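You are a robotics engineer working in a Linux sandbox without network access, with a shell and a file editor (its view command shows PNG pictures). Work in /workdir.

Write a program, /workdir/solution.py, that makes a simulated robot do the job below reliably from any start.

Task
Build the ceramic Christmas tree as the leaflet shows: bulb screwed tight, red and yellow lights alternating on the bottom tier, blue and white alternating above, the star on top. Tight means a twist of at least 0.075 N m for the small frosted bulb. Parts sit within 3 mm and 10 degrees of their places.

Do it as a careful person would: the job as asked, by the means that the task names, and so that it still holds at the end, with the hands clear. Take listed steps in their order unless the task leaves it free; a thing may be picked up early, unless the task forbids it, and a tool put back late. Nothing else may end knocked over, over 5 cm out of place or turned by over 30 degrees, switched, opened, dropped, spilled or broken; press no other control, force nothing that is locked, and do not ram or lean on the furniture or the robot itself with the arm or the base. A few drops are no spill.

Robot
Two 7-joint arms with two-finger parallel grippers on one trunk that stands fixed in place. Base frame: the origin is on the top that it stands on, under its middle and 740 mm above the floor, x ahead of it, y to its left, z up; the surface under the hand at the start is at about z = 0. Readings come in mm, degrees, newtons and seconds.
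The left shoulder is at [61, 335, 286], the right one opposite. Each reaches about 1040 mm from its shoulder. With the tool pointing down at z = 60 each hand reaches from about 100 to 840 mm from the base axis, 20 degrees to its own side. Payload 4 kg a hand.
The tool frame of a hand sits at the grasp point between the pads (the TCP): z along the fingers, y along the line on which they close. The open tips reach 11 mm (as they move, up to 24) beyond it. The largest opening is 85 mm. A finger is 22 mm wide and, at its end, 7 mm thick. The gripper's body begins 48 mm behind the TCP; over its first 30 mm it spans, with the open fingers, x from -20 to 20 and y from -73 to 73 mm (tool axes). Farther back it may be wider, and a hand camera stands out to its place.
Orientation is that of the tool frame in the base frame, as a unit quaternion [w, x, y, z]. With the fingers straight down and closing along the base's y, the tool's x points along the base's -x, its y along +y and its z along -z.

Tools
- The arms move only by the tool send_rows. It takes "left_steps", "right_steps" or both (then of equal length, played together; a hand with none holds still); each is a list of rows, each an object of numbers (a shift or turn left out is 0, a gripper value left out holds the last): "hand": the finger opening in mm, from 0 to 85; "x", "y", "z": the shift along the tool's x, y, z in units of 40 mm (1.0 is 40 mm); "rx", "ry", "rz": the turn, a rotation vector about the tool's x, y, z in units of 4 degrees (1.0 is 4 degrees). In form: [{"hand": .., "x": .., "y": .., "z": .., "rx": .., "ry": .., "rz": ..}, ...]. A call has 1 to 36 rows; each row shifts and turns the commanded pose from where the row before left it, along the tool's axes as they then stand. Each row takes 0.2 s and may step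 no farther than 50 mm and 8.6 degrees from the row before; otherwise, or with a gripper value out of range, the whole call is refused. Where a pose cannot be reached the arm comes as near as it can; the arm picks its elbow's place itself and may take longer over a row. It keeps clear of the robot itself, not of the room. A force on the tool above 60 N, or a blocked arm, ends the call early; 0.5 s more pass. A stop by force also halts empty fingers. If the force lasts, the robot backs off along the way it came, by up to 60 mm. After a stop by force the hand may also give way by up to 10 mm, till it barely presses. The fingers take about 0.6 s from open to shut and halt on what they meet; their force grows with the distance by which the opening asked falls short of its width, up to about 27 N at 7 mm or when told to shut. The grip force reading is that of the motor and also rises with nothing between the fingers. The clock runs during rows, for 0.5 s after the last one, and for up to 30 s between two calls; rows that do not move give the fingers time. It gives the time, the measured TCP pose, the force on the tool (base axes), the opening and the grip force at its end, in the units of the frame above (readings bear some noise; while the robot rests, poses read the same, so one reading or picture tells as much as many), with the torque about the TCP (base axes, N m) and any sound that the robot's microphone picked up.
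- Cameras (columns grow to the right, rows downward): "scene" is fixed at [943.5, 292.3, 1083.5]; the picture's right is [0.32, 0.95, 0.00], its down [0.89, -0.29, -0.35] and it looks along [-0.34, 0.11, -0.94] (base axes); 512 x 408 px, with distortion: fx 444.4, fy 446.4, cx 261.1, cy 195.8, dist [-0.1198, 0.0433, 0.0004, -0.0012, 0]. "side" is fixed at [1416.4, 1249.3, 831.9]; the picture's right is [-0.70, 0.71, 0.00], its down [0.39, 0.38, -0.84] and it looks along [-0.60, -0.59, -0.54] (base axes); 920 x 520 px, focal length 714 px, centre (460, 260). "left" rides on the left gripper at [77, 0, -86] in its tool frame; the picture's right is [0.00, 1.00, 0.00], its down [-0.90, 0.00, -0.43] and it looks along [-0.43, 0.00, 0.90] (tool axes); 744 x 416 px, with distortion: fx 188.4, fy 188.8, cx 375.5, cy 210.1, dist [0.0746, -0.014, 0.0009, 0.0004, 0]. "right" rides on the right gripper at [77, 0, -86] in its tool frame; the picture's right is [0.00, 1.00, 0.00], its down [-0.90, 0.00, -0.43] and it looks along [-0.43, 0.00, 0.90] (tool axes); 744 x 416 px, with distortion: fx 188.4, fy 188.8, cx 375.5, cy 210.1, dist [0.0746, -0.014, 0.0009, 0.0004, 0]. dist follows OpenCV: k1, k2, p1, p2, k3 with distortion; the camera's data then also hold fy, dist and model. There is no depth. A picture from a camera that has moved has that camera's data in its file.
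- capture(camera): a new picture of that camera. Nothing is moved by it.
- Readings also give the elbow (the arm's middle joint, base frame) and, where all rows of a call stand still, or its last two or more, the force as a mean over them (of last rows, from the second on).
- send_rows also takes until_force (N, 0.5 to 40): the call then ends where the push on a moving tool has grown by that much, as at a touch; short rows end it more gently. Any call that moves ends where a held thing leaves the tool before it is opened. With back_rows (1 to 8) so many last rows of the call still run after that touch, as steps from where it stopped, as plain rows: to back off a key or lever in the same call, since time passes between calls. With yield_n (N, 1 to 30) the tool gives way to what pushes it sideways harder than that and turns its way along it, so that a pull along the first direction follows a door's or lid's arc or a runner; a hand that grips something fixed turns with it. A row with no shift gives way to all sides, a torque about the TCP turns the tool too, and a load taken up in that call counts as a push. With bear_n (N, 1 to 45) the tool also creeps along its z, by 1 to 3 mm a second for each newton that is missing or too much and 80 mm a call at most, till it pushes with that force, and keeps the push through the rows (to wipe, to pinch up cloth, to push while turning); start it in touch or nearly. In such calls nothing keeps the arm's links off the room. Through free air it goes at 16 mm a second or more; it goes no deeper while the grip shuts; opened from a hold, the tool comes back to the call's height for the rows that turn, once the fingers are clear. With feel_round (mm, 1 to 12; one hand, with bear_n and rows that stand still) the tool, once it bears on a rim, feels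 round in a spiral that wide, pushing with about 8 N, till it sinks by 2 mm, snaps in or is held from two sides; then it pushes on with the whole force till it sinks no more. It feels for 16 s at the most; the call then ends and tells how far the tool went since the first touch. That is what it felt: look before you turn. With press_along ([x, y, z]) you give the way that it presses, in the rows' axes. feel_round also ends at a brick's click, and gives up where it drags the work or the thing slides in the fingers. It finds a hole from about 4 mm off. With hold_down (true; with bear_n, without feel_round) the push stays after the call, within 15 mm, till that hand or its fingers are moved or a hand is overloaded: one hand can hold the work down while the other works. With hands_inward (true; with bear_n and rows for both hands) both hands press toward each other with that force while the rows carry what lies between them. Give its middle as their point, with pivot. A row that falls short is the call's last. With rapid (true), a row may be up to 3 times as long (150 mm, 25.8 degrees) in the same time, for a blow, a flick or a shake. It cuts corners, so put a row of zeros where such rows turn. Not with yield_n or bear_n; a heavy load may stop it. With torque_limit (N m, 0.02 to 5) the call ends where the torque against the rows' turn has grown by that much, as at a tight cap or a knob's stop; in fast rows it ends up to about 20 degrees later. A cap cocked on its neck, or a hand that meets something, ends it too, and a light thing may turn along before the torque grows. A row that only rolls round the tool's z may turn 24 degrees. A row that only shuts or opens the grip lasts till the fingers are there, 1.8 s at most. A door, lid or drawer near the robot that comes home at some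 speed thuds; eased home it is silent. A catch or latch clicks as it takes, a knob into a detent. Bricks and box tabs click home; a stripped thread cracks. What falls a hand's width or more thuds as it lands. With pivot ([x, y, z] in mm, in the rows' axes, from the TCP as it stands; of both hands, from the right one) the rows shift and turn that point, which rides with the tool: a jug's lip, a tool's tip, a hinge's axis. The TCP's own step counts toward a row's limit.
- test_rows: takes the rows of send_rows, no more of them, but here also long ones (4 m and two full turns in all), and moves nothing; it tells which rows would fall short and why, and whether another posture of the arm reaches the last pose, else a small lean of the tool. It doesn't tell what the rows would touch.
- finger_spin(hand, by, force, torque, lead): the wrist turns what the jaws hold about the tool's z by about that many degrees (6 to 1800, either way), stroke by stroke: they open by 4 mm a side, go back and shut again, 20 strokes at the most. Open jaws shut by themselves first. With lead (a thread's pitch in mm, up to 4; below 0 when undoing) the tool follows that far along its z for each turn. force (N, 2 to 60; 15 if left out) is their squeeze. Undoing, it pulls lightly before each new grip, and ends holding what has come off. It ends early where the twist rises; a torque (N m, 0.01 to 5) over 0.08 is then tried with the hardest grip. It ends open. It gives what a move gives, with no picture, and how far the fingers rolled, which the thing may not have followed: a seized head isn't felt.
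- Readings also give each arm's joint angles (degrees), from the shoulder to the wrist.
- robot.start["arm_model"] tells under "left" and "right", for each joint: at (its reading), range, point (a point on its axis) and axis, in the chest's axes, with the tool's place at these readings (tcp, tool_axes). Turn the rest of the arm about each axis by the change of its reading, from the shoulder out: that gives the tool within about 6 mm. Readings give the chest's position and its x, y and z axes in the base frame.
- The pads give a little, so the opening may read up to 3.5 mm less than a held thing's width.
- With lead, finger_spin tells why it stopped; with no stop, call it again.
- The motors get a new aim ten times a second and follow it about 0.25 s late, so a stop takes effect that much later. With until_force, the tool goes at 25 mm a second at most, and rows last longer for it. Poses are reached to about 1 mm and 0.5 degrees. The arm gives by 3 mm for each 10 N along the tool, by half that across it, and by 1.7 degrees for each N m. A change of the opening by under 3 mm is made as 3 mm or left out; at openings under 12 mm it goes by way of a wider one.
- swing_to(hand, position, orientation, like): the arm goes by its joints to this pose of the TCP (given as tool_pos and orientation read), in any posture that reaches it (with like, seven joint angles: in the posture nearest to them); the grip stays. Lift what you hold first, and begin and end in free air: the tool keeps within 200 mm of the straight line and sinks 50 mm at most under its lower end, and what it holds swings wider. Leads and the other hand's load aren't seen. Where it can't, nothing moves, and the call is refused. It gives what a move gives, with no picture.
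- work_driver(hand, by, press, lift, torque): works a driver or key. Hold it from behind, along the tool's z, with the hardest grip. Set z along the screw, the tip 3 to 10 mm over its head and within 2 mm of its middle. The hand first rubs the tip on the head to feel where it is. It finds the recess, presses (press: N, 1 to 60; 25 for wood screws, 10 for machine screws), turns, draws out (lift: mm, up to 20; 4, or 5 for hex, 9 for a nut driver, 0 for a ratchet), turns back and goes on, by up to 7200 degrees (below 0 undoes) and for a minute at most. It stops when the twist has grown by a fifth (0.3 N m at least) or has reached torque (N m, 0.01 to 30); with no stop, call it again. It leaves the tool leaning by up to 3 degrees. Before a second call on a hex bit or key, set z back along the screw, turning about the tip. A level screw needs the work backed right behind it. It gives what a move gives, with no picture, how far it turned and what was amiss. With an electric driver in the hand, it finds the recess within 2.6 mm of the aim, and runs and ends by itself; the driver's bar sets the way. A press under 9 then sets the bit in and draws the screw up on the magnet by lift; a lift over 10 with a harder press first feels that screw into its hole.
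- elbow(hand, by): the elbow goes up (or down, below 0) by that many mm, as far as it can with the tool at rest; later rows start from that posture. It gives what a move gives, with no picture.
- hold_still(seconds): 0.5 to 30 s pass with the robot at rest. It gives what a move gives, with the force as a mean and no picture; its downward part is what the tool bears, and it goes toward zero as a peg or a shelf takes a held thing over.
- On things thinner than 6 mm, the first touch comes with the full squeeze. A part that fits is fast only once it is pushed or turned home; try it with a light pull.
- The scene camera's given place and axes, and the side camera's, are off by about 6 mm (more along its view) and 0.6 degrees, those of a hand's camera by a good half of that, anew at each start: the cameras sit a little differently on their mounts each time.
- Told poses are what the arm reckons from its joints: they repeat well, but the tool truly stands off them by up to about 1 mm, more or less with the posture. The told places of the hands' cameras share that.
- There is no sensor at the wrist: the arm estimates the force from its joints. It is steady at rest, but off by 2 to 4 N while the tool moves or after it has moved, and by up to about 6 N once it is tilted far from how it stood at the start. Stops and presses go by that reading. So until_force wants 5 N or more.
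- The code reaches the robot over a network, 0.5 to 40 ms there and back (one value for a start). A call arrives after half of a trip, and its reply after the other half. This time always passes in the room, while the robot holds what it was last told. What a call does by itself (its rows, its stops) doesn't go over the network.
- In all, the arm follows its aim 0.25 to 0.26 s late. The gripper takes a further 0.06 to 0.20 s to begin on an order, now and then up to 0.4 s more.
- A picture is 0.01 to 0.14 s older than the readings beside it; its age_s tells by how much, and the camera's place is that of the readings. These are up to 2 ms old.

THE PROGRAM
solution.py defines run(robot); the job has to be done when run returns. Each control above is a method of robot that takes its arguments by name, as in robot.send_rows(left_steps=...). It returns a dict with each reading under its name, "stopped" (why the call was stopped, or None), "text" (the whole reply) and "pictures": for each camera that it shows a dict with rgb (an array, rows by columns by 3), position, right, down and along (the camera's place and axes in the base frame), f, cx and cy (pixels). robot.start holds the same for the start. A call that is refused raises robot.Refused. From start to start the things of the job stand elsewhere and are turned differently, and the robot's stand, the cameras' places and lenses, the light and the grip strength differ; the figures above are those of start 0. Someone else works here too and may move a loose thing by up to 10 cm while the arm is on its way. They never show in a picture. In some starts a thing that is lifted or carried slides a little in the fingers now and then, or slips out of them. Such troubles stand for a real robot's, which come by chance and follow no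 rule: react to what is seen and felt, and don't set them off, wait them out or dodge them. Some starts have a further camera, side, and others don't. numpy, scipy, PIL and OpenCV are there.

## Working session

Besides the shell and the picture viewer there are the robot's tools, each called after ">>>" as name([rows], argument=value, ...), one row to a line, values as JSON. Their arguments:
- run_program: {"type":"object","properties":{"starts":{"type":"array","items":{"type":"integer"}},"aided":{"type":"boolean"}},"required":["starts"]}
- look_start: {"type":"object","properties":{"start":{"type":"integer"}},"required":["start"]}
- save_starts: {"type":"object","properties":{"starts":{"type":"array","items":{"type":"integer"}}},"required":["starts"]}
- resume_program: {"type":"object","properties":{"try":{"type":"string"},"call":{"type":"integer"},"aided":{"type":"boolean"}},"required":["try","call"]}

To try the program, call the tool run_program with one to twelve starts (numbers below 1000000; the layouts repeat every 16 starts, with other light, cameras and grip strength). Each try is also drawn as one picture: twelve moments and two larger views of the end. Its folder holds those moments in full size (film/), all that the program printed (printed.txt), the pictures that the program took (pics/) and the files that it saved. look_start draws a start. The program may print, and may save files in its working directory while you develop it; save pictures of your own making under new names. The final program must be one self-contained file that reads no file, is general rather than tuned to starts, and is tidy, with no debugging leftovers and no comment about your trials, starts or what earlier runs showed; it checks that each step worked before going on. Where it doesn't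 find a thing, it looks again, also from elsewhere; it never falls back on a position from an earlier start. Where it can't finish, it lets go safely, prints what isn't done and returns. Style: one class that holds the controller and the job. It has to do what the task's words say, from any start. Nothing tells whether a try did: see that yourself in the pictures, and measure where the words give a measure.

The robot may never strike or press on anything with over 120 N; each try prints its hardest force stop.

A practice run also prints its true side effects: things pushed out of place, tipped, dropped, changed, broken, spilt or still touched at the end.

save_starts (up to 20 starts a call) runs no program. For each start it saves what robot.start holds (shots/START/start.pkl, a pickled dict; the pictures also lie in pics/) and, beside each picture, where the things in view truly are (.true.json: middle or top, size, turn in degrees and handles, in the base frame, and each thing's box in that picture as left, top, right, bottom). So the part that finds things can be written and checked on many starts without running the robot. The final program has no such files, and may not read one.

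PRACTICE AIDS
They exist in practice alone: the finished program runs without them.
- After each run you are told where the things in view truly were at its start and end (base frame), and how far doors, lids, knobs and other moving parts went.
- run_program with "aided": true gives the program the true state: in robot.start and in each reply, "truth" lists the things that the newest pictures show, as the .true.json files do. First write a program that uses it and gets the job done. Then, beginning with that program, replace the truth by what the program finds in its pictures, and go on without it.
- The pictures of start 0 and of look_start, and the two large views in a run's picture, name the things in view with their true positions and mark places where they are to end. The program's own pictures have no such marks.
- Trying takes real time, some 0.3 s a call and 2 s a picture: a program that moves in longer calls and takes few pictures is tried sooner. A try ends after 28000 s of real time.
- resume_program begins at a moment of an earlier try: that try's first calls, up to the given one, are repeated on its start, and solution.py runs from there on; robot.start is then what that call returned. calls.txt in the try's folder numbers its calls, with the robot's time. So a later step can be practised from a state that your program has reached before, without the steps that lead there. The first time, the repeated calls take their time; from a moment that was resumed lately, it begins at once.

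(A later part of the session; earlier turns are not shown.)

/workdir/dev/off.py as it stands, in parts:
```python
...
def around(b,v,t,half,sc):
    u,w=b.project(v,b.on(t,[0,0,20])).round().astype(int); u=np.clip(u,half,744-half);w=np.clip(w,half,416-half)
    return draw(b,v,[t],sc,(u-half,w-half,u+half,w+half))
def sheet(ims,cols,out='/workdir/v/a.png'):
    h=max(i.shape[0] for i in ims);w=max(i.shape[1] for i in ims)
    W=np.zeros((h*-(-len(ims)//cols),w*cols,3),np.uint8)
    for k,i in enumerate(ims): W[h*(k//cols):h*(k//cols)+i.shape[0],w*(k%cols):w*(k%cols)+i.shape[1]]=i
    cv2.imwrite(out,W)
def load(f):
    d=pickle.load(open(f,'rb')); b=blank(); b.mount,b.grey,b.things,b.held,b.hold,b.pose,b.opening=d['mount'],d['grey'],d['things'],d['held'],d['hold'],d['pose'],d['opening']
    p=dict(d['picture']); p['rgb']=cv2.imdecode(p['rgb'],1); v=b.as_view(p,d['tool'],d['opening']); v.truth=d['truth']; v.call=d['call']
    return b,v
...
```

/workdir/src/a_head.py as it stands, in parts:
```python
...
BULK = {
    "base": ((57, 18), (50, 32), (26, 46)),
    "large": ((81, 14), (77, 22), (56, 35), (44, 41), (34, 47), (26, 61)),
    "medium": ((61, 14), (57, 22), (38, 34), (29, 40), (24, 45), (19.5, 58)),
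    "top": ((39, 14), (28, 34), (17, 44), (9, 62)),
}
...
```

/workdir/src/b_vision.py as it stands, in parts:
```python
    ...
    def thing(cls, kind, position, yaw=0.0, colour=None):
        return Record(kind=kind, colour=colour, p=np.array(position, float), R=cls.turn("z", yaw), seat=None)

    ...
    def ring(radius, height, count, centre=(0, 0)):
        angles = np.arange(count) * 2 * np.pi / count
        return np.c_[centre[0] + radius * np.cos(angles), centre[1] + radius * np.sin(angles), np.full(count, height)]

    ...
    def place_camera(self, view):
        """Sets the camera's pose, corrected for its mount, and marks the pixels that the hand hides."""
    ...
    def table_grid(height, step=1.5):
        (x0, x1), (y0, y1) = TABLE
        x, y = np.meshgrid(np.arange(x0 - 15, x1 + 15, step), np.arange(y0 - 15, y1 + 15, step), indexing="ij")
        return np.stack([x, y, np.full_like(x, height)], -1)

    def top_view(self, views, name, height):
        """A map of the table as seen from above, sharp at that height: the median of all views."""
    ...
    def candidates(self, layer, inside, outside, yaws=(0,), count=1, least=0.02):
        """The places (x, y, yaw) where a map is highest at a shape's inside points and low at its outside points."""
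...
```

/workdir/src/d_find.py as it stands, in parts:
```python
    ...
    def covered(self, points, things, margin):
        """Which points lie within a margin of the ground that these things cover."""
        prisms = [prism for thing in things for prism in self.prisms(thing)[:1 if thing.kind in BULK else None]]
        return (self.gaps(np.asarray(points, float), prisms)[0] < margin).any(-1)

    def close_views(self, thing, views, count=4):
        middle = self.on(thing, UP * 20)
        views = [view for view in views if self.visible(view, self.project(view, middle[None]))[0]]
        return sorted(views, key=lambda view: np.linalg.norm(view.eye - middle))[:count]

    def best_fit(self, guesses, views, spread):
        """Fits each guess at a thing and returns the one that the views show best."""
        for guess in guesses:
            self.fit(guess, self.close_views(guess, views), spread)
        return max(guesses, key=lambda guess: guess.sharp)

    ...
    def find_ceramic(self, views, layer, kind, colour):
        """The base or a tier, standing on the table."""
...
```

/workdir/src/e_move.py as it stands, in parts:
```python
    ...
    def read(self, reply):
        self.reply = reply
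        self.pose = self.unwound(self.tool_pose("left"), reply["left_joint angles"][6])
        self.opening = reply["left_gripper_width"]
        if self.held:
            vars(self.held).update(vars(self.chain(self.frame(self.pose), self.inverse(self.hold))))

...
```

View /workdir/v/a.png

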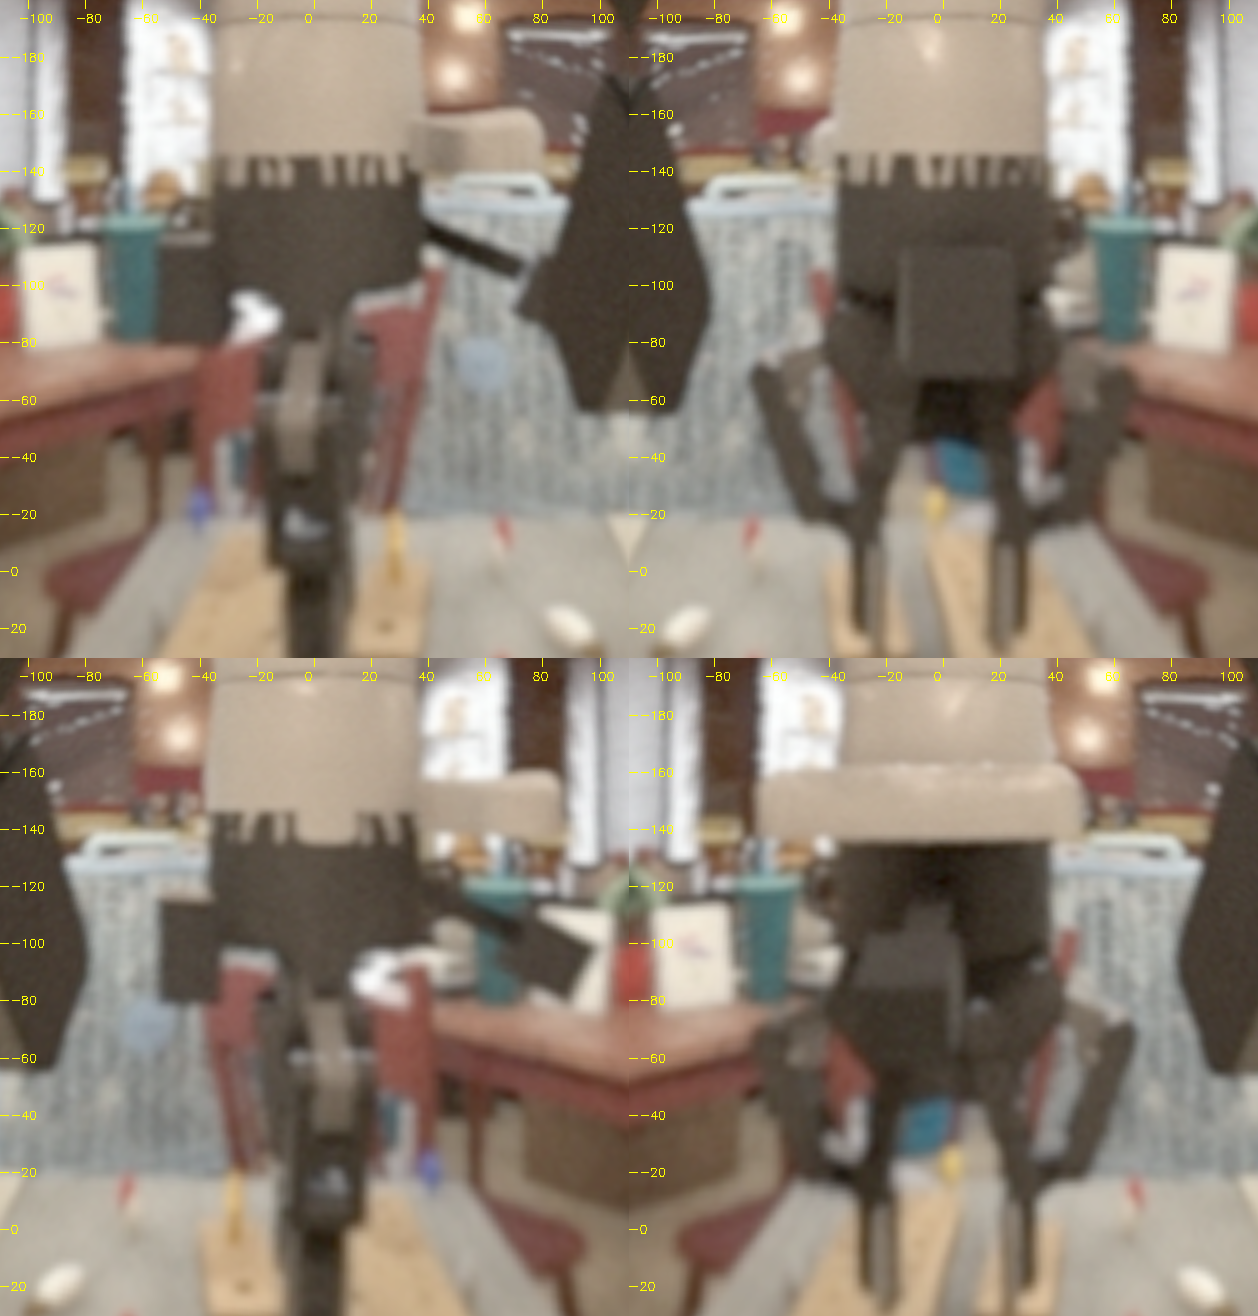

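```bash
cd /workdir && sed -n 26,71p runs/014_start13/log.txt | cut -c1-170; for s in 6 11; do echo == $s; grep -B5 -A4 -E "TROUBLE" runs/014_start$s/log.txt | cut -c1-190; done
```

```text
[206|77]     poke at [ 0.5  0.3 -0.4] False
[209|80]   v24 refit large seen 0.91/2.4 d [ 0.3  0.4 -0.5] [0. 0. 0.] err [ 0.2 -0.  -1. ] truetilt 0
[209|80] PICK yellowpeg [535.6 584.6   0. ]  pose [536. 585.  40.  90.   0.  -0.] cost 1.2 open 24.4
[212|82]   v25 refit yellowpeg seen 1.00/2.4 d [0.3 0.8 0. ] [0. 0. 0.] err [-0.2  1.4  0. ] truetilt 0
[220|88]   v26 held yellowpeg seen 0.99/2.1 d [-0.2  0.3  0.7] [ 0.  -0.7  0. ] err [ 0.2  1.6 -0.4] truetilt 0 w 12.5
[220|88]   v26 refit large seen 0.98/2.5 d [-0.2 -0.2  0.9] [0.  0.  0.1] err [-0.  -0.3 -0.2] truetilt 0
[220|88]   insert large [521. 508.  83.  90.  -0.  -1.] j [-38.  41. -28.  92.  23.  52.  92.]
[225|90]     poke at [ 0.1  0.5 -0.8] False
[228|93]   v27 refit yellowpeg seen 1.00/2.3 d [-0.1 -0.3  0. ] [0. 0. 0.] err [-0.2  0.4  0.3] truetilt 0
[228|93] PICK yellowpeg [441.6 577.2   0. ]  pose [442. 577.  40.  90.   0.  -0.] cost 1.5 open 24.4
[230|95]   v28 refit yellowpeg seen 1.00/2.4 d [0.3 0.9 0. ] [0. 0. 0.] err [-0.1  1.1  0. ] truetilt 0
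[241|101]   v29 held yellowpeg seen 0.96/1.6 d [-0.3 -0.1  0.4] [-0.2 -0.9  0. ] err [-0.4 -0.   0.3] truetilt 0 w 12.0
[241|101]   v29 refit large seen 0.99/2.5 d [ 0.2 -0.4 -0.2] [ 0.   0.  -0.1] err [ 0.2  0.3 -0.3] truetilt 0
[241|101]   insert large [ 459.  399.   83. -150.   -0.   -1.] j [ -8.  29.   3. 111.  -2.  41. -18.]
[246|103]     poke at [-0.1  0.1 -0.2] True
[248|106]   v30 refit yellowpeg seen 1.00/2.1 d [-0.1  0.7  0. ] [0. 0. 0.] err [-0.4  0.6  0.2] truetilt 0
[248|106] PICK yellowpeg [419.5 643.5   0. ]  pose [ 420.  643.   41. -150.    0.   -0.] cost 1.5 open 24.4
[251|108]   v31 refit yellowpeg seen 1.00/2.3 d [-0.2 -0.7  0. ] [0. 0. 0.] err [-0.7 -0.2  0. ] truetilt 0
[263|114]   v32 held yellowpeg seen 0.99/1.9 d [ 0.3 -0.   0.3] [ 0.2  0.6 -0. ] err [ 1.1  0.4 -0.7] truetilt 0 w 12.5
[263|114]   v32 refit large seen 0.99/2.6 d [ 0.6  0.9 -0.1] [ 0.   0.  -0.1] err [-0.2  0.2 -0.4] truetilt 0
[263|114]   insert large [583. 401.  83. -30.  -0.   1.] j [  12.   44.   34.   87.  -28.   57. -120.]
[268|116]     poke at [ 0.7 -0.1 -0.3] True
[270|119]   v33 refit yellowpeg seen 1.00/2.4 d [ 0.9 -0.3  0. ] [0. 0. 0.] err [ 1.1 -0.7  0.1] truetilt 0
[270|119] PICK redpeg [721.3 465.1   0. ]  pose [ 721.  463.   40. -105.    0.  -14.] cost 1.5 open 24.4
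[274|121]   v34 refit redpeg seen 1.00/2.6 d [-0.5 -0.1  0. ] [0. 0. 0.] err [-0.3  0.   0. ] truetilt 0
[283|127]   v35 held redpeg seen 0.95/1.7 d [-0.2 -0.1  0.9] [-0.1 -0.8  0. ] err [-0.1  0.5 -0.4] truetilt 0 w 12.5
[283|127]   v35 refit large seen 0.99/2.3 d [0.1 0.2 0.3] [ 0.  0. -0.] err [-0.2  0.4 -0.1] truetilt 0
[283|127]   insert large [ 581.  470.   84. -150.   -0.  -15.] j [ -9.  36.   5.  99.   1.  32. -18.]
[288|129]     poke at [-0.6  0.3 -1.1] True
[290|132]   v36 refit redpeg seen 1.00/2.9 d [-0.6  0.4  0. ] [0. 0. 0.] err [-0.2  0.1  0.4] truetilt 0
[290|132] PICK redpeg [575.9 831.5   0. ]  pose [ 575.  829.   40. -120.    0.  -14.] cost 1.7 open 24.4
[293|134]   v37 refit redpeg seen 1.00/2.7 d [-0.1 -0.5  0. ] [0. 0. 0.] err [-0.2  0.   0. ] truetilt 0
[304|140]   v38 held redpeg seen 0.96/1.7 d [-0.1  0.1  0.2] [-0.2 -0.  -0. ] err [ 0.4  0.4 -0.2] truetilt 0 w 12.0
[304|140]   v38 refit large seen 0.99/2.2 d [-0.3 -0.2  0.2] [0.  0.  0.1] err [-0.5  0.2  0.1] truetilt 0
[304|140]   insert large [462. 471.  84. -30.  -0. -14.] j [  14.   42.   43.   98.  -19.   60. -115.]
[309|142]     poke at [ 0.6 -0.2 -0.7] True
[311|145]   v39 refit redpeg seen 1.00/2.7 d [ 0.1 -0.4  0. ] [0. 0. 0.] err [0.1 0.4 0.6] truetilt 0
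[311|145] PICK redpeg [648.1 643.6  10. ]  pose [648. 644.  50. -30.   0.  -0.] cost 2.0 open 24.4
[314|147]   v40 refit redpeg seen 1.00/2.5 d [ 1.3 -2.2  0. ] [0. 0. 0.] err [ 1.4 -0.5 -1. ] truetilt 0
[324|153]   v41 held redpeg seen 0.99/1.8 d [-0.7 -0.1 -0.4] [ 0.3 -1.4 -0. ] err [ 0.2 -1.5 -0.6] truetilt 1 w 12.5
[324|153]   v41 refit large seen 0.99/2.6 d [ 0.5 -0.2  0. ] [0. 0. 0.] err [-0.   0.1  0.1] truetilt 0
[324|153]   insert large [522. 365.  83. -90.   0.  -1.] j [ 10.  35.  21. 100. -16.  48. -71.]
[328|155]     poke at [ 0.8 -0.6 -1.5] False
[331|158]   v42 refit redpeg seen 1.00/2.2 d [0.6 0.5 0. ] [0. 0. 0.] err [-0.5 -0.5  0.6] truetilt 0
[331|158] PICK medium [623.8 267.    0. ]  pose [624. 267.  68. -86.   0.  -0.] cost 0.0 open 58.8
[333|160]   v43 refit medium seen 0.07/0.1 d [-2.1  1.7  0.2] [ 0.   0.  -0.3] err [ -6.3 -88.4   0.2] truetilt 0
== 6
[549|294]   v85 refit bluepeg seen 1.00/2.6 d [ 0.4 -0.2  0. ] [0. 0. 0.] err [ 0.5 -0.3  1.5] truetilt 0
[549|294] PICK bluepeg [475. 769.   0.]  pose [ 473.  768.   40. -165.    0.  -14.] cost 2.8 open 24.4
[554|296]   v86 refit bluepeg seen 1.00/2.2 d [-0.2 -0.3  0. ] [0. 0. 0.] err [-0.2 -0.3  0. ] truetilt 0
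[563|301] STOP stopped in row 9 (left hand): the held thing left the tool; the commanded pose is now the measured one [-0.1, 1.2, 0.6] [ 483.7  685.6  148.5 -128.7    0.4  -14.3]
[563|301] SOUND heard: thud
[563|301] TROUBLE the peg slipped out of the fingers [ 483.7  685.6  148.5 -128.7    0.4  -14.3]
[570|309] STOCK 3 missing [('top', None)] cpu 2 ['bluepeg [489.6 716.6   6.2] 1.00']
[603|331] STOCK 14 missing [] cpu 2 ['top [469.  249.3   0. ] 0.94']
[603|331] PICK bluepeg [711.2 850.5   0. ]  pose [ 706.  847.   40. -150.    0.  -32.] cost 6.0 open 24.4
[611|333]   v101 refit bluepeg seen 1.00/2.4 d [-0.3 -0.2  0. ] [0. 0. 0.] err [-0.2  0.3  0. ] truetilt 0
== 11
[97|48] PICK bulb [701.2 147.2  11. ] lying pose [702. 192.  26.  89.   0. -50.] cost 0.9 open 35.6
[104|50]   v18 refit bulb seen 1.00/3.2 d [ 0.3 -0.6  0. ] [0.  0.  0.3] 
[108|52]     feel short [3.7 3.3 9.2] [0.8, 1.4, -0.8] False
[111|53] STOP stopped in row 6 (left hand): the arm was blocked (upper arm on something outside); the commanded pose is now  [1.6, 0.8, -1.8] [ 701.8  194.9   43.2 -270.6   -0.6  -49.2]
[111|53]     feel short [-0.3  3.4 17.2] [1.6, 0.8, -1.8] True
[111|53] TROUBLE the fingers met something on their way to the bulb [ 701.8  194.9   43.2 -270.6   -0.6  -49.2]
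[118|61] STOCK 3 missing [] cpu 1 ['bulb [701.6 147.2  11. ] 1.00']
[118|61] PICK bulb [701.6 147.2  11. ] lying pose [703. 192.  26.  89.   0. -50.] cost 0.0 open 35.6
[122|63]   v22 refit bulb seen 1.00/3.2 d [-0.4 -0.5  0. ] [-0.  -0.  -0.1] 
[126|65]     feel short [1.7 1.3 3.7] [1.3, -0.4, -0.6] False
--
[342|159]   insert None [670. 509.  24. 120.   0.   0.] j [-21.  60. -11.  60.  10.  61.  71.]
[345|161]     poke at [ 0.1 -0.   0. ] False
[348|164]   v44 refit yellowpeg seen 1.00/2.7 d [-0.1  0.1  0. ] [ 0.   0.  -0.3] err [-0.5  0.5  0.2] truetilt 90
[348|164] PICK yellowpeg [680.4 491.9   6.2] lying pose [664. 520.  25. 120.   0. -50.] cost 4.8 open 24.4
[352|166]   v45 refit yellowpeg seen 1.00/2.7 d [ 0.3 -1.5  0. ] [ 0.  -0.  -0.1] err [-0.2 -0.9  0.2] truetilt 90
[358|170] TROUBLE the peg can't be brought to its place [ 665.   518.3   42.7 -240.4   -0.1  -49.7]
[360|171] PICK yellowpeg [680.5 490.7  64.6] lying pose [663. 521.  82. 120.  -0. -58.] cost 1.0 open 24.4
[362|173]   v46 refit yellowpeg seen 0.00/0.0 d [0. 0. 0.] [0. 0. 0.] err [ -5.7  -3.8 114.7] truetilt 90
[362|173] TROUBLE the peg isn't where it was [ 663.   520.8  136.9 -240.3    0.1  -57.9]
[368|180] STOCK 3 missing [] cpu 1 ['yellowpeg [688.  496.    6.2] 1.00']
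[368|180] PICK yellowpeg [688.  496.    6.2] lying pose [667. 522.  25. 129.   0. -50.] cost 4.9 open 24.4
[373|182]   v50 refit yellowpeg seen 1.00/2.7 d [-0.3 -0.5  0. ] [ 0.   0.  -0.9] err [-0.5 -0.3  0.2] truetilt 90
[384|188]   v51 held yellowpeg seen 0.91/1.9 d [-0.2  0.2  0.2] [ 0.1 -1.1  0. ] err [-0.1  0.5  0.7] truetilt 1 w 12.3
```

```bash
cd /workdir && export OMP_NUM_THREADS=1 && python3 - <<'E'
exec(open('/workdir/dev/off.py').read())
last=None
for n in range(26,84):
    d=pickle.load(open(f'runs/014_start13/v{n:03d}.pkl','rb'))
    y=sorted([tuple(t['centre']) for t in d['truth'] if 'yellow' in t['name']])
    if y!=last: print(n,d['call'],d['pose'].round(),y)
    last=y
E
sed -n 84,101p runs/014_start13/log.txt | cut -c1-170
```

```text
26 88 [ 522.  508.  106. -270.    0.    0.] [(420.0, 643.0, 18.0), (442.0, 577.0, 18.0), (521.0, 506.0, 83.0)]
27 93 [ 521.  508.  125. -270.    0.   -1.] [(420.0, 643.0, 18.0), (442.0, 577.0, 18.0), (521.0, 506.0, 60.0)]
29 101 [ 459.  400.  105. -150.   -0.    1.] [(420.0, 643.0, 18.0), (459.0, 400.0, 82.0), (521.0, 506.0, 60.0)]
30 106 [ 459.  399.  128. -150.   -0.   -1.] [(420.0, 643.0, 18.0), (460.0, 400.0, 60.0), (522.0, 506.0, 60.0)]
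32 114 [582. 399. 106. -30.  -0.   1.] [(460.0, 400.0, 60.0), (522.0, 506.0, 60.0), (581.0, 399.0, 84.0)]
33 119 [584. 401. 128. -30.  -0.   1.] [(461.0, 400.0, 60.0), (522.0, 507.0, 60.0), (583.0, 401.0, 60.0)]
39 145 [463. 470. 128. -30.  -0. -14.] [(460.0, 400.0, 60.0), (522.0, 507.0, 60.0), (583.0, 401.0, 60.0)]
42 158 [523. 364. 126. -90.   0.  -1.] [(461.0, 400.0, 60.0), (520.0, 507.0, 60.0), (583.0, 402.0, 60.0)]
48 176 [522. 345. 218. -90.  -0.   0.] [(458.0, 401.0, 60.0), (573.0, 550.0, 6.0), (581.0, 398.0, 60.0)]
[378|190]   v51 refit medium seen 0.75/2.0 d [-0.3 -0.3  0.7] [ 0.   0.  -0.1] err [-0.9 -0.   0.8] truetilt 0
[378|190]   insert medium [ 477.  411.  132. -151.    2.   14.] j [-10.  35.   7.  90.  -8.  69.  -9.]
[382|192]     poke at [-0.3 -0.6 -2.3] False
[384|195]   v52 refit whitepeg seen 1.00/3.4 d [-0.  -0.3  0. ] [0. 0. 0.] err [-1.5 -0.   0.8] truetilt 0
[384|195] PICK whitepeg [705.  665.5   0. ]  pose [ 702.  664.   41. -150.    0.  -24.] cost 2.3 open 24.4
[388|197]   v53 refit whitepeg seen 1.00/3.7 d [-0.4 -0.3  0. ] [0. 0. 0.] err [-0.4  0.3  0. ] truetilt 0
[398|203]   v54 held whitepeg seen 0.97/2.3 d [ 2.8  0.1 -0.5] [-0.1  8.5  0. ] err [-0.4 -0.8  1.6] truetilt 0 w 12.5
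[398|203]   v54 refit medium seen 0.76/1.4 d [-0.5  1.3  0.4] [ 0.   0.  -1.9] err [-1.4  1.3  1.2] truetilt 0
[398|203]   insert medium [523. 486. 129. -93.  -0. -15.] j [ 27.  39.  48. 100.  -7.  46. -72.]
[403|205]     poke at [ 0.5  1.5 -1.8] False
[405|208]   v55 refit whitepeg seen 1.00/3.9 d [-0.8 -0.5  0. ] [0. 0. 0.] err [0.4 0.7 1.2] truetilt 0
[405|208] PICK whitepeg [669.7 615.7   6.2] lying pose [ 690.  619.   26. -170.    0.   -0.] cost 3.7 open 24.4
[409|210]   v56 refit whitepeg seen 1.00/4.1 d [-0.4 -0.2  0. ] [ 0.   0.  -0.1] err [0.  0.5 0.2] truetilt 90
[420|216]   v57 held whitepeg seen 0.98/2.5 d [-0.2  0.3 -0.7] [-0.  -0.1  0. ] err [-0.6  0.4  0.6] truetilt 90 w 12.5
[420|216]   insert None [700. 480.  25.  90.   0.   0.] j [-16.  62.  -6.  53.   6.  65. 100.]
[422|218]     poke at [ 0.3  0.2 -0. ] False
[425|221]   v58 refit whitepeg seen 1.00/4.0 d [ 0.6 -0.2  0. ] [ 0.   0.  -0.1] err [-0.4 -0.2  0.2] truetilt 90
[425|221] PICK whitepeg [700.6 500.8   6.2] lying pose [701. 465.  23. -90.   0. -58.] cost 4.5 open 24.4
```

```bash
cd /workdir && export OMP_NUM_THREADS=1 && cat > dev/w4.py <<'E'
exec(open('/workdir/dev/off.py').read())
ims=[]
for s in sys.argv[1:]:
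    b,v=load(f'runs/014_start{s}/v012.pkl')
    V=[]
    for n in range(11):
        _,w=load(f'runs/014_start{s}/v{n:03d}.pkl'); b.place_camera(w); V.append(w)
    T={t['name']:t for w in V for t in w.truth}
    top=T['pointed tree top']; print(s,top['centre'],[ (t.kind,t.p) for t in b.things if t.kind in BULK])
    L=b.top_view(V,'green',28)
    grid=b.table_grid(0)
    L=np.where(b.covered(grid,[t for t in b.things if t.kind!='top'],2),np.median(L),L)
    radius=39
    inside=np.vstack([b.ring(share*radius,0,60) for share in (0.45,0.55,0.65,0.75)])
    print(b.candidates(np.clip(L,0,.15),inside,b.ring(radius+6,0,90),count=3,least=0.001))
    for t in b.find_ceramic(V,lambda n,h:L,'top',None): print(t.p,t.seen,t.sharp)
    g=b.thing('top',(*top['centre'][:2],0),top['turn'] if 'turn' in top else 0)
    g=b.best_fit([b.thing('top',g.p,y) for y in range(0,30,5)],V,(1,1,0,0,0,4)); print('true',g.p,g.seen,g.sharp)
    ims.append(cv2.cvtColor(np.clip(L[:,:300]*1000+60,0,255).astype(np.uint8),8))
    for w in b.close_views(g,V)[:3]: ims.append(around(b,w,g,50,3))
sheet(ims,4)
E
python3 dev/w4.py 1 4 14 6
```

```text
1 [460.0, 226.0, 31.0] [('base', array([559.98, 461.54,   0.  ])), ('large', array([616.45, 107.49,   0.  ])), ('medium', array([622.71, 276.53,   0.  ]))]
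[(np.float64(470.0), np.float64(223.0), 0), (np.float64(381.5), np.float64(332.5), 0), (np.float64(381.5), np.float64(622.0), 0)]
[459.72 225.75  -0.  ] 0.9304100090778689 2.3061593925674497
true [459.8  225.69   0.  ] 0.9262144096168913 2.304647854644595
4 [429.0, 262.0, 31.0] [('base', array([550.38, 446.27,   0.  ])), ('large', array([498.54,  64.71,  -0.  ])), ('medium', array([561.58, 251.06,   0.  ]))]
[(np.float64(438.5), np.float64(259.0), 0), (np.float64(395.0), np.float64(497.5), 0), (np.float64(381.5), np.float64(334.0), 0)]
[429.29 262.84   0.  ] 0.9129025998729876 1.954002103499463
true [429.28 262.81   0.  ] 0.9134357118018634 1.9543764186172876
14 [455.0, 256.0, 31.0] [('base', array([478.23, 448.29,   0.  ])), ('large', array([535.71,  98.32,   0.  ])), ('medium', array([624.91, 288.57,   0.  ]))]
[(np.float64(464.0), np.float64(253.0), 0), (np.float64(381.5), np.float64(337.0), 0)]
[454.25 255.97  -0.  ] 0.9142640470512369 1.9433902603973017
true [454.28 255.95   0.  ] 0.914058773600897 1.9421650411965978
6 [469.0, 249.0, 31.0] [('base', array([547.52, 454.01,   0.  ])), ('large', array([605.37,  83.19,   0.  ])), ('medium', array([618.38, 291.35,   0.  ]))]
[(np.float64(479.0), np.float64(245.5), 0), (np.float64(467.0), np.float64(269.5), 0), (np.float64(381.5), np.float64(334.0), 0)]
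[469.38 249.37   0.  ] 0.9279351965791354 2.04030811920624
[464.01 274.72   0.  ] 0.19064512622128663 0.30116652804098404
true [469.37 249.36   0.  ] 0.9280013148833146 2.0407564834061795
```

View /workdir/v/a.png

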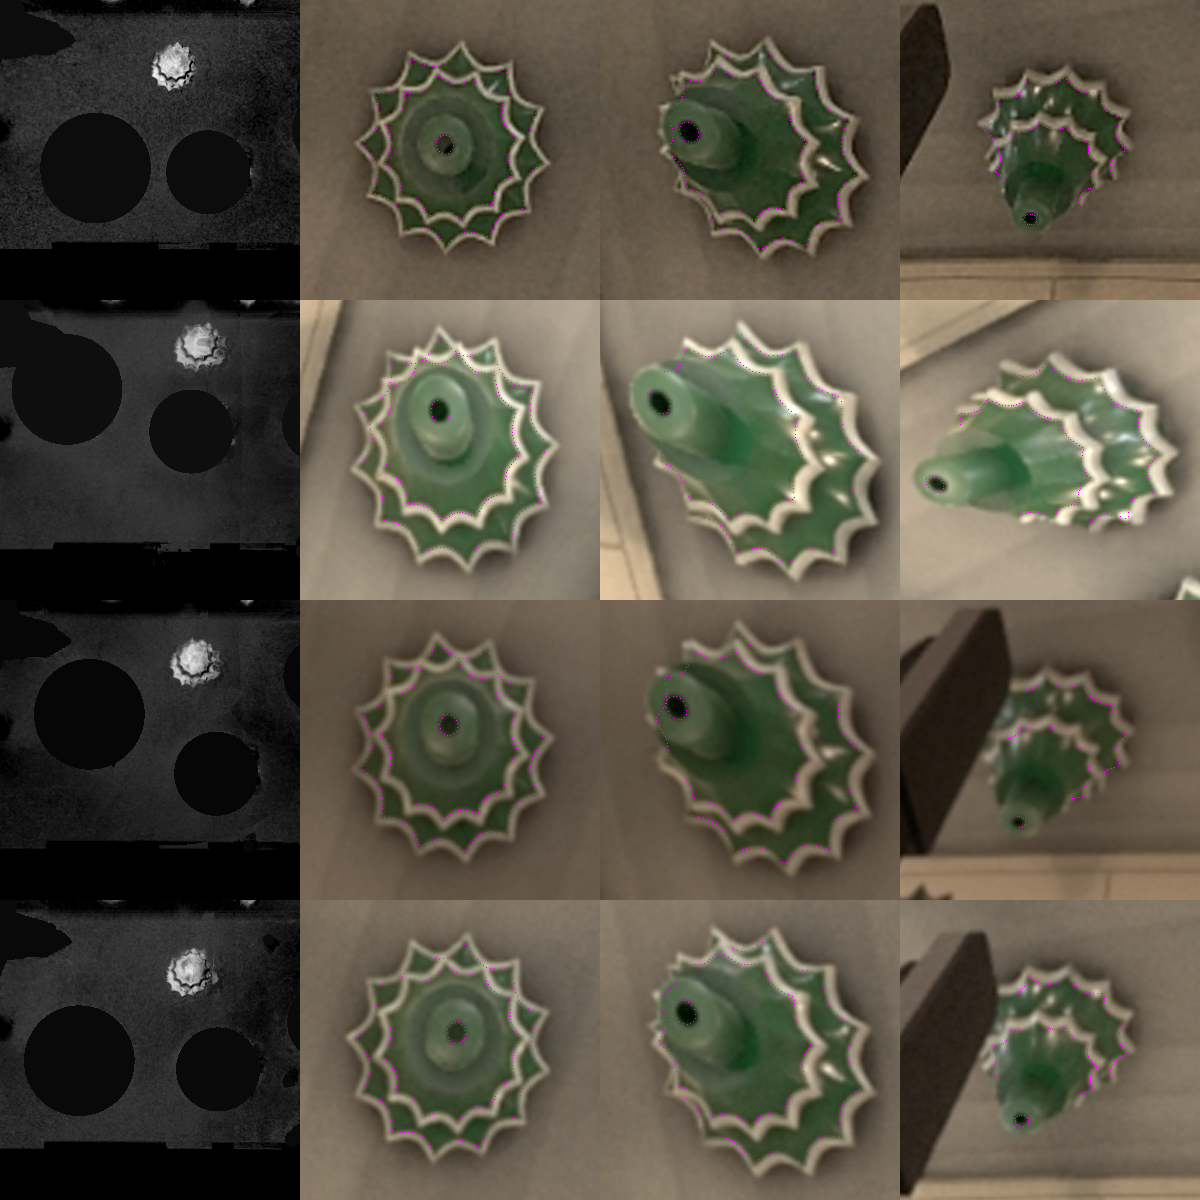

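```bash
cd /workdir && cat > solution.py <<'E'
import numpy as np
def run(robot):
    s = robot.start
    e = np.array(s["left_elbow"]); sh = np.array([61, 335, 286.])
    print(s["left_tool_pos"], s["left_joint angles"], e, "at x=204", sh + (e - sh) * 143 / (e - sh)[0], s["stopped"])
E
```

```text
(no output)
```

>>> resume_program(try="runs/014_start11", call=52, aided=true)

```text
start 11: the program ran to its end; ended at 111 s after 0 calls; force stops 0; side effects: xmas tree leaflet is still touched; picture: runs/016_start11/film.png
truly, at the start (base frame, mm): white tree base middle [494.0, 479.0, 23.0], turned -170.0 degrees; large tree tier middle [585.0, 79.0, 31.0], turned -103.0 degrees; red peg light middle [694.0, 451.0, 18.0], turned -37.0 degrees; yellow peg light middle [627.0, 520.0, 18.0], turned 88.0 degrees; red peg light middle [649.0, 444.0, 18.0], turned -14.0 degrees; yellow peg light middle [401.0, 512.0, 18.0], turned -143.0 degrees; red peg light middle [580.0, 849.0, 18.0], turned 134.0 degrees; yellow peg light middle [640.0, 542.0, 6.0], turned 176.0 degrees; medium tree tier middle [631.0, 298.0, 29.0], turned 78.0 degrees; blue peg light middle [584.0, 701.0, 18.0], turned 125.0 degrees; white peg light middle [563.0, 790.0, 18.0], turned 171.0 degrees; blue peg light middle [695.0, 817.0, 18.0], turned -85.0 degrees; white peg light middle [655.0, 408.0, 18.0], turned -5.0 degrees; blue peg light middle [458.0, 588.0, 18.0], turned -141.0 degrees; white peg light middle [532.0, 573.0, 18.0], turned 104.0 degrees; pointed tree top middle [480.0, 245.0, 31.0], turned 1.0 degrees
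truly, at the end (base frame, mm): white tree base middle [494.0, 479.0, 23.0], turned -170.0 degrees; large tree tier middle [585.0, 79.0, 31.0], turned -103.0 degrees; red peg light middle [694.0, 451.0, 18.0], turned -37.0 degrees; yellow peg light middle [627.0, 520.0, 18.0], turned 88.0 degrees; red peg light middle [649.0, 444.0, 18.0], turned -14.0 degrees; yellow peg light middle [401.0, 512.0, 18.0], turned -143.0 degrees; red peg light middle [580.0, 849.0, 18.0], turned 134.0 degrees; yellow peg light middle [640.0, 542.0, 6.0], turned 176.0 degrees; medium tree tier middle [631.0, 298.0, 29.0], turned 78.0 degrees; blue peg light middle [584.0, 701.0, 18.0], turned 125.0 degrees; white peg light middle [563.0, 790.0, 18.0], turned 171.0 degrees; blue peg light middle [695.0, 817.0, 18.0], turned -85.0 degrees; white peg light middle [655.0, 408.0, 18.0], turned -5.0 degrees; blue peg light middle [458.0, 588.0, 18.0], turned -141.0 degrees; white peg light middle [532.0, 573.0, 18.0], turned 104.0 degrees; pointed tree top middle [480.0, 245.0, 31.0], turned 1.0 degrees
[701.9, 194.8, 43.3] [-27.3, 81.1, -55.1, 54.6, 6.5, 62.1, 96.3] [424.9 527.  356. ] at x=204 [204.         410.44929926 313.50755702] stopped in row 6 (left hand): the arm was blocked (upper arm on something outside); the commanded pose is now the measured one
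```

>>> resume_program(try="runs/014_start13", call=306, aided=true)

```text
start 13: the program ran to its end; ended at 565 s after 0 calls; force stops 0; side effects: xmas tree leaflet is still touched; picture: runs/017_start13/film.png
truly, at the start (base frame, mm): white tree base middle [522.0, 434.0, 23.0], turned -93.0 degrees; large tree tier middle [621.0, 85.0, 31.0], turned 86.0 degrees; red peg light middle [576.0, 831.0, 18.0], turned -79.0 degrees; yellow peg light middle [442.0, 577.0, 18.0], turned -121.0 degrees; red peg light middle [557.0, 537.0, 18.0], turned -4.0 degrees; yellow peg light middle [420.0, 643.0, 18.0], turned 110.0 degrees; red peg light middle [721.0, 465.0, 18.0], turned -8.0 degrees; yellow peg light middle [536.0, 584.0, 18.0], turned 79.0 degrees; medium tree tier middle [624.0, 267.0, 29.0], turned -26.0 degrees; blue peg light middle [708.0, 838.0, 18.0], turned 21.0 degrees; white peg light middle [705.0, 665.0, 18.0], turned 74.0 degrees; blue peg light middle [563.0, 755.0, 18.0], turned -78.0 degrees; white peg light middle [410.0, 545.0, 18.0], turned 126.0 degrees; blue peg light middle [652.0, 521.0, 18.0], turned -39.0 degrees; white peg light middle [687.0, 618.0, 6.0], turned 100.0 degrees; pointed tree top middle [472.0, 281.0, 31.0], turned -44.0 degrees
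truly, at the end (base frame, mm): white tree base middle [521.0, 436.0, 23.0], turned -99.0 degrees; large tree tier middle [521.0, 435.0, 63.0], turned 89.0 degrees; red peg light middle [460.0, 472.0, 60.0], turned -6.0 degrees; yellow peg light middle [458.0, 401.0, 60.0], turned -1.0 degrees; red peg light middle [519.0, 364.0, 60.0], turned -43.0 degrees; yellow peg light middle [581.0, 398.0, 60.0], turned -133.0 degrees; red peg light middle [583.0, 469.0, 60.0], turned -47.0 degrees; yellow peg light middle [573.0, 550.0, 6.0], turned 50.0 degrees; medium tree tier middle [521.0, 435.0, 107.0], turned -32.0 degrees; blue peg light middle [708.0, 838.0, 18.0], turned 21.0 degrees; white peg light middle [522.0, 486.0, 106.0], turned 132.0 degrees; blue peg light middle [563.0, 755.0, 18.0], turned -78.0 degrees; white peg light middle [476.0, 411.0, 106.0], turned 126.0 degrees; blue peg light middle [652.0, 521.0, 18.0], turned -39.0 degrees; white peg light middle [701.0, 483.0, 6.0], turned 0.0 degrees; pointed tree top middle [472.0, 281.0, 31.0], turned -44.0 degrees
[701.6, 464.2, 44.3] [31.2, 83.5, 59.0, 54.6, -3.0, 65.2, -100.7] [423.  121.  328.1] at x=204 [204.         250.4640884  302.63066298] stopped in row 4 (left hand): the arm was blocked (upper arm on something outside); the commanded pose is now the measured one
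```

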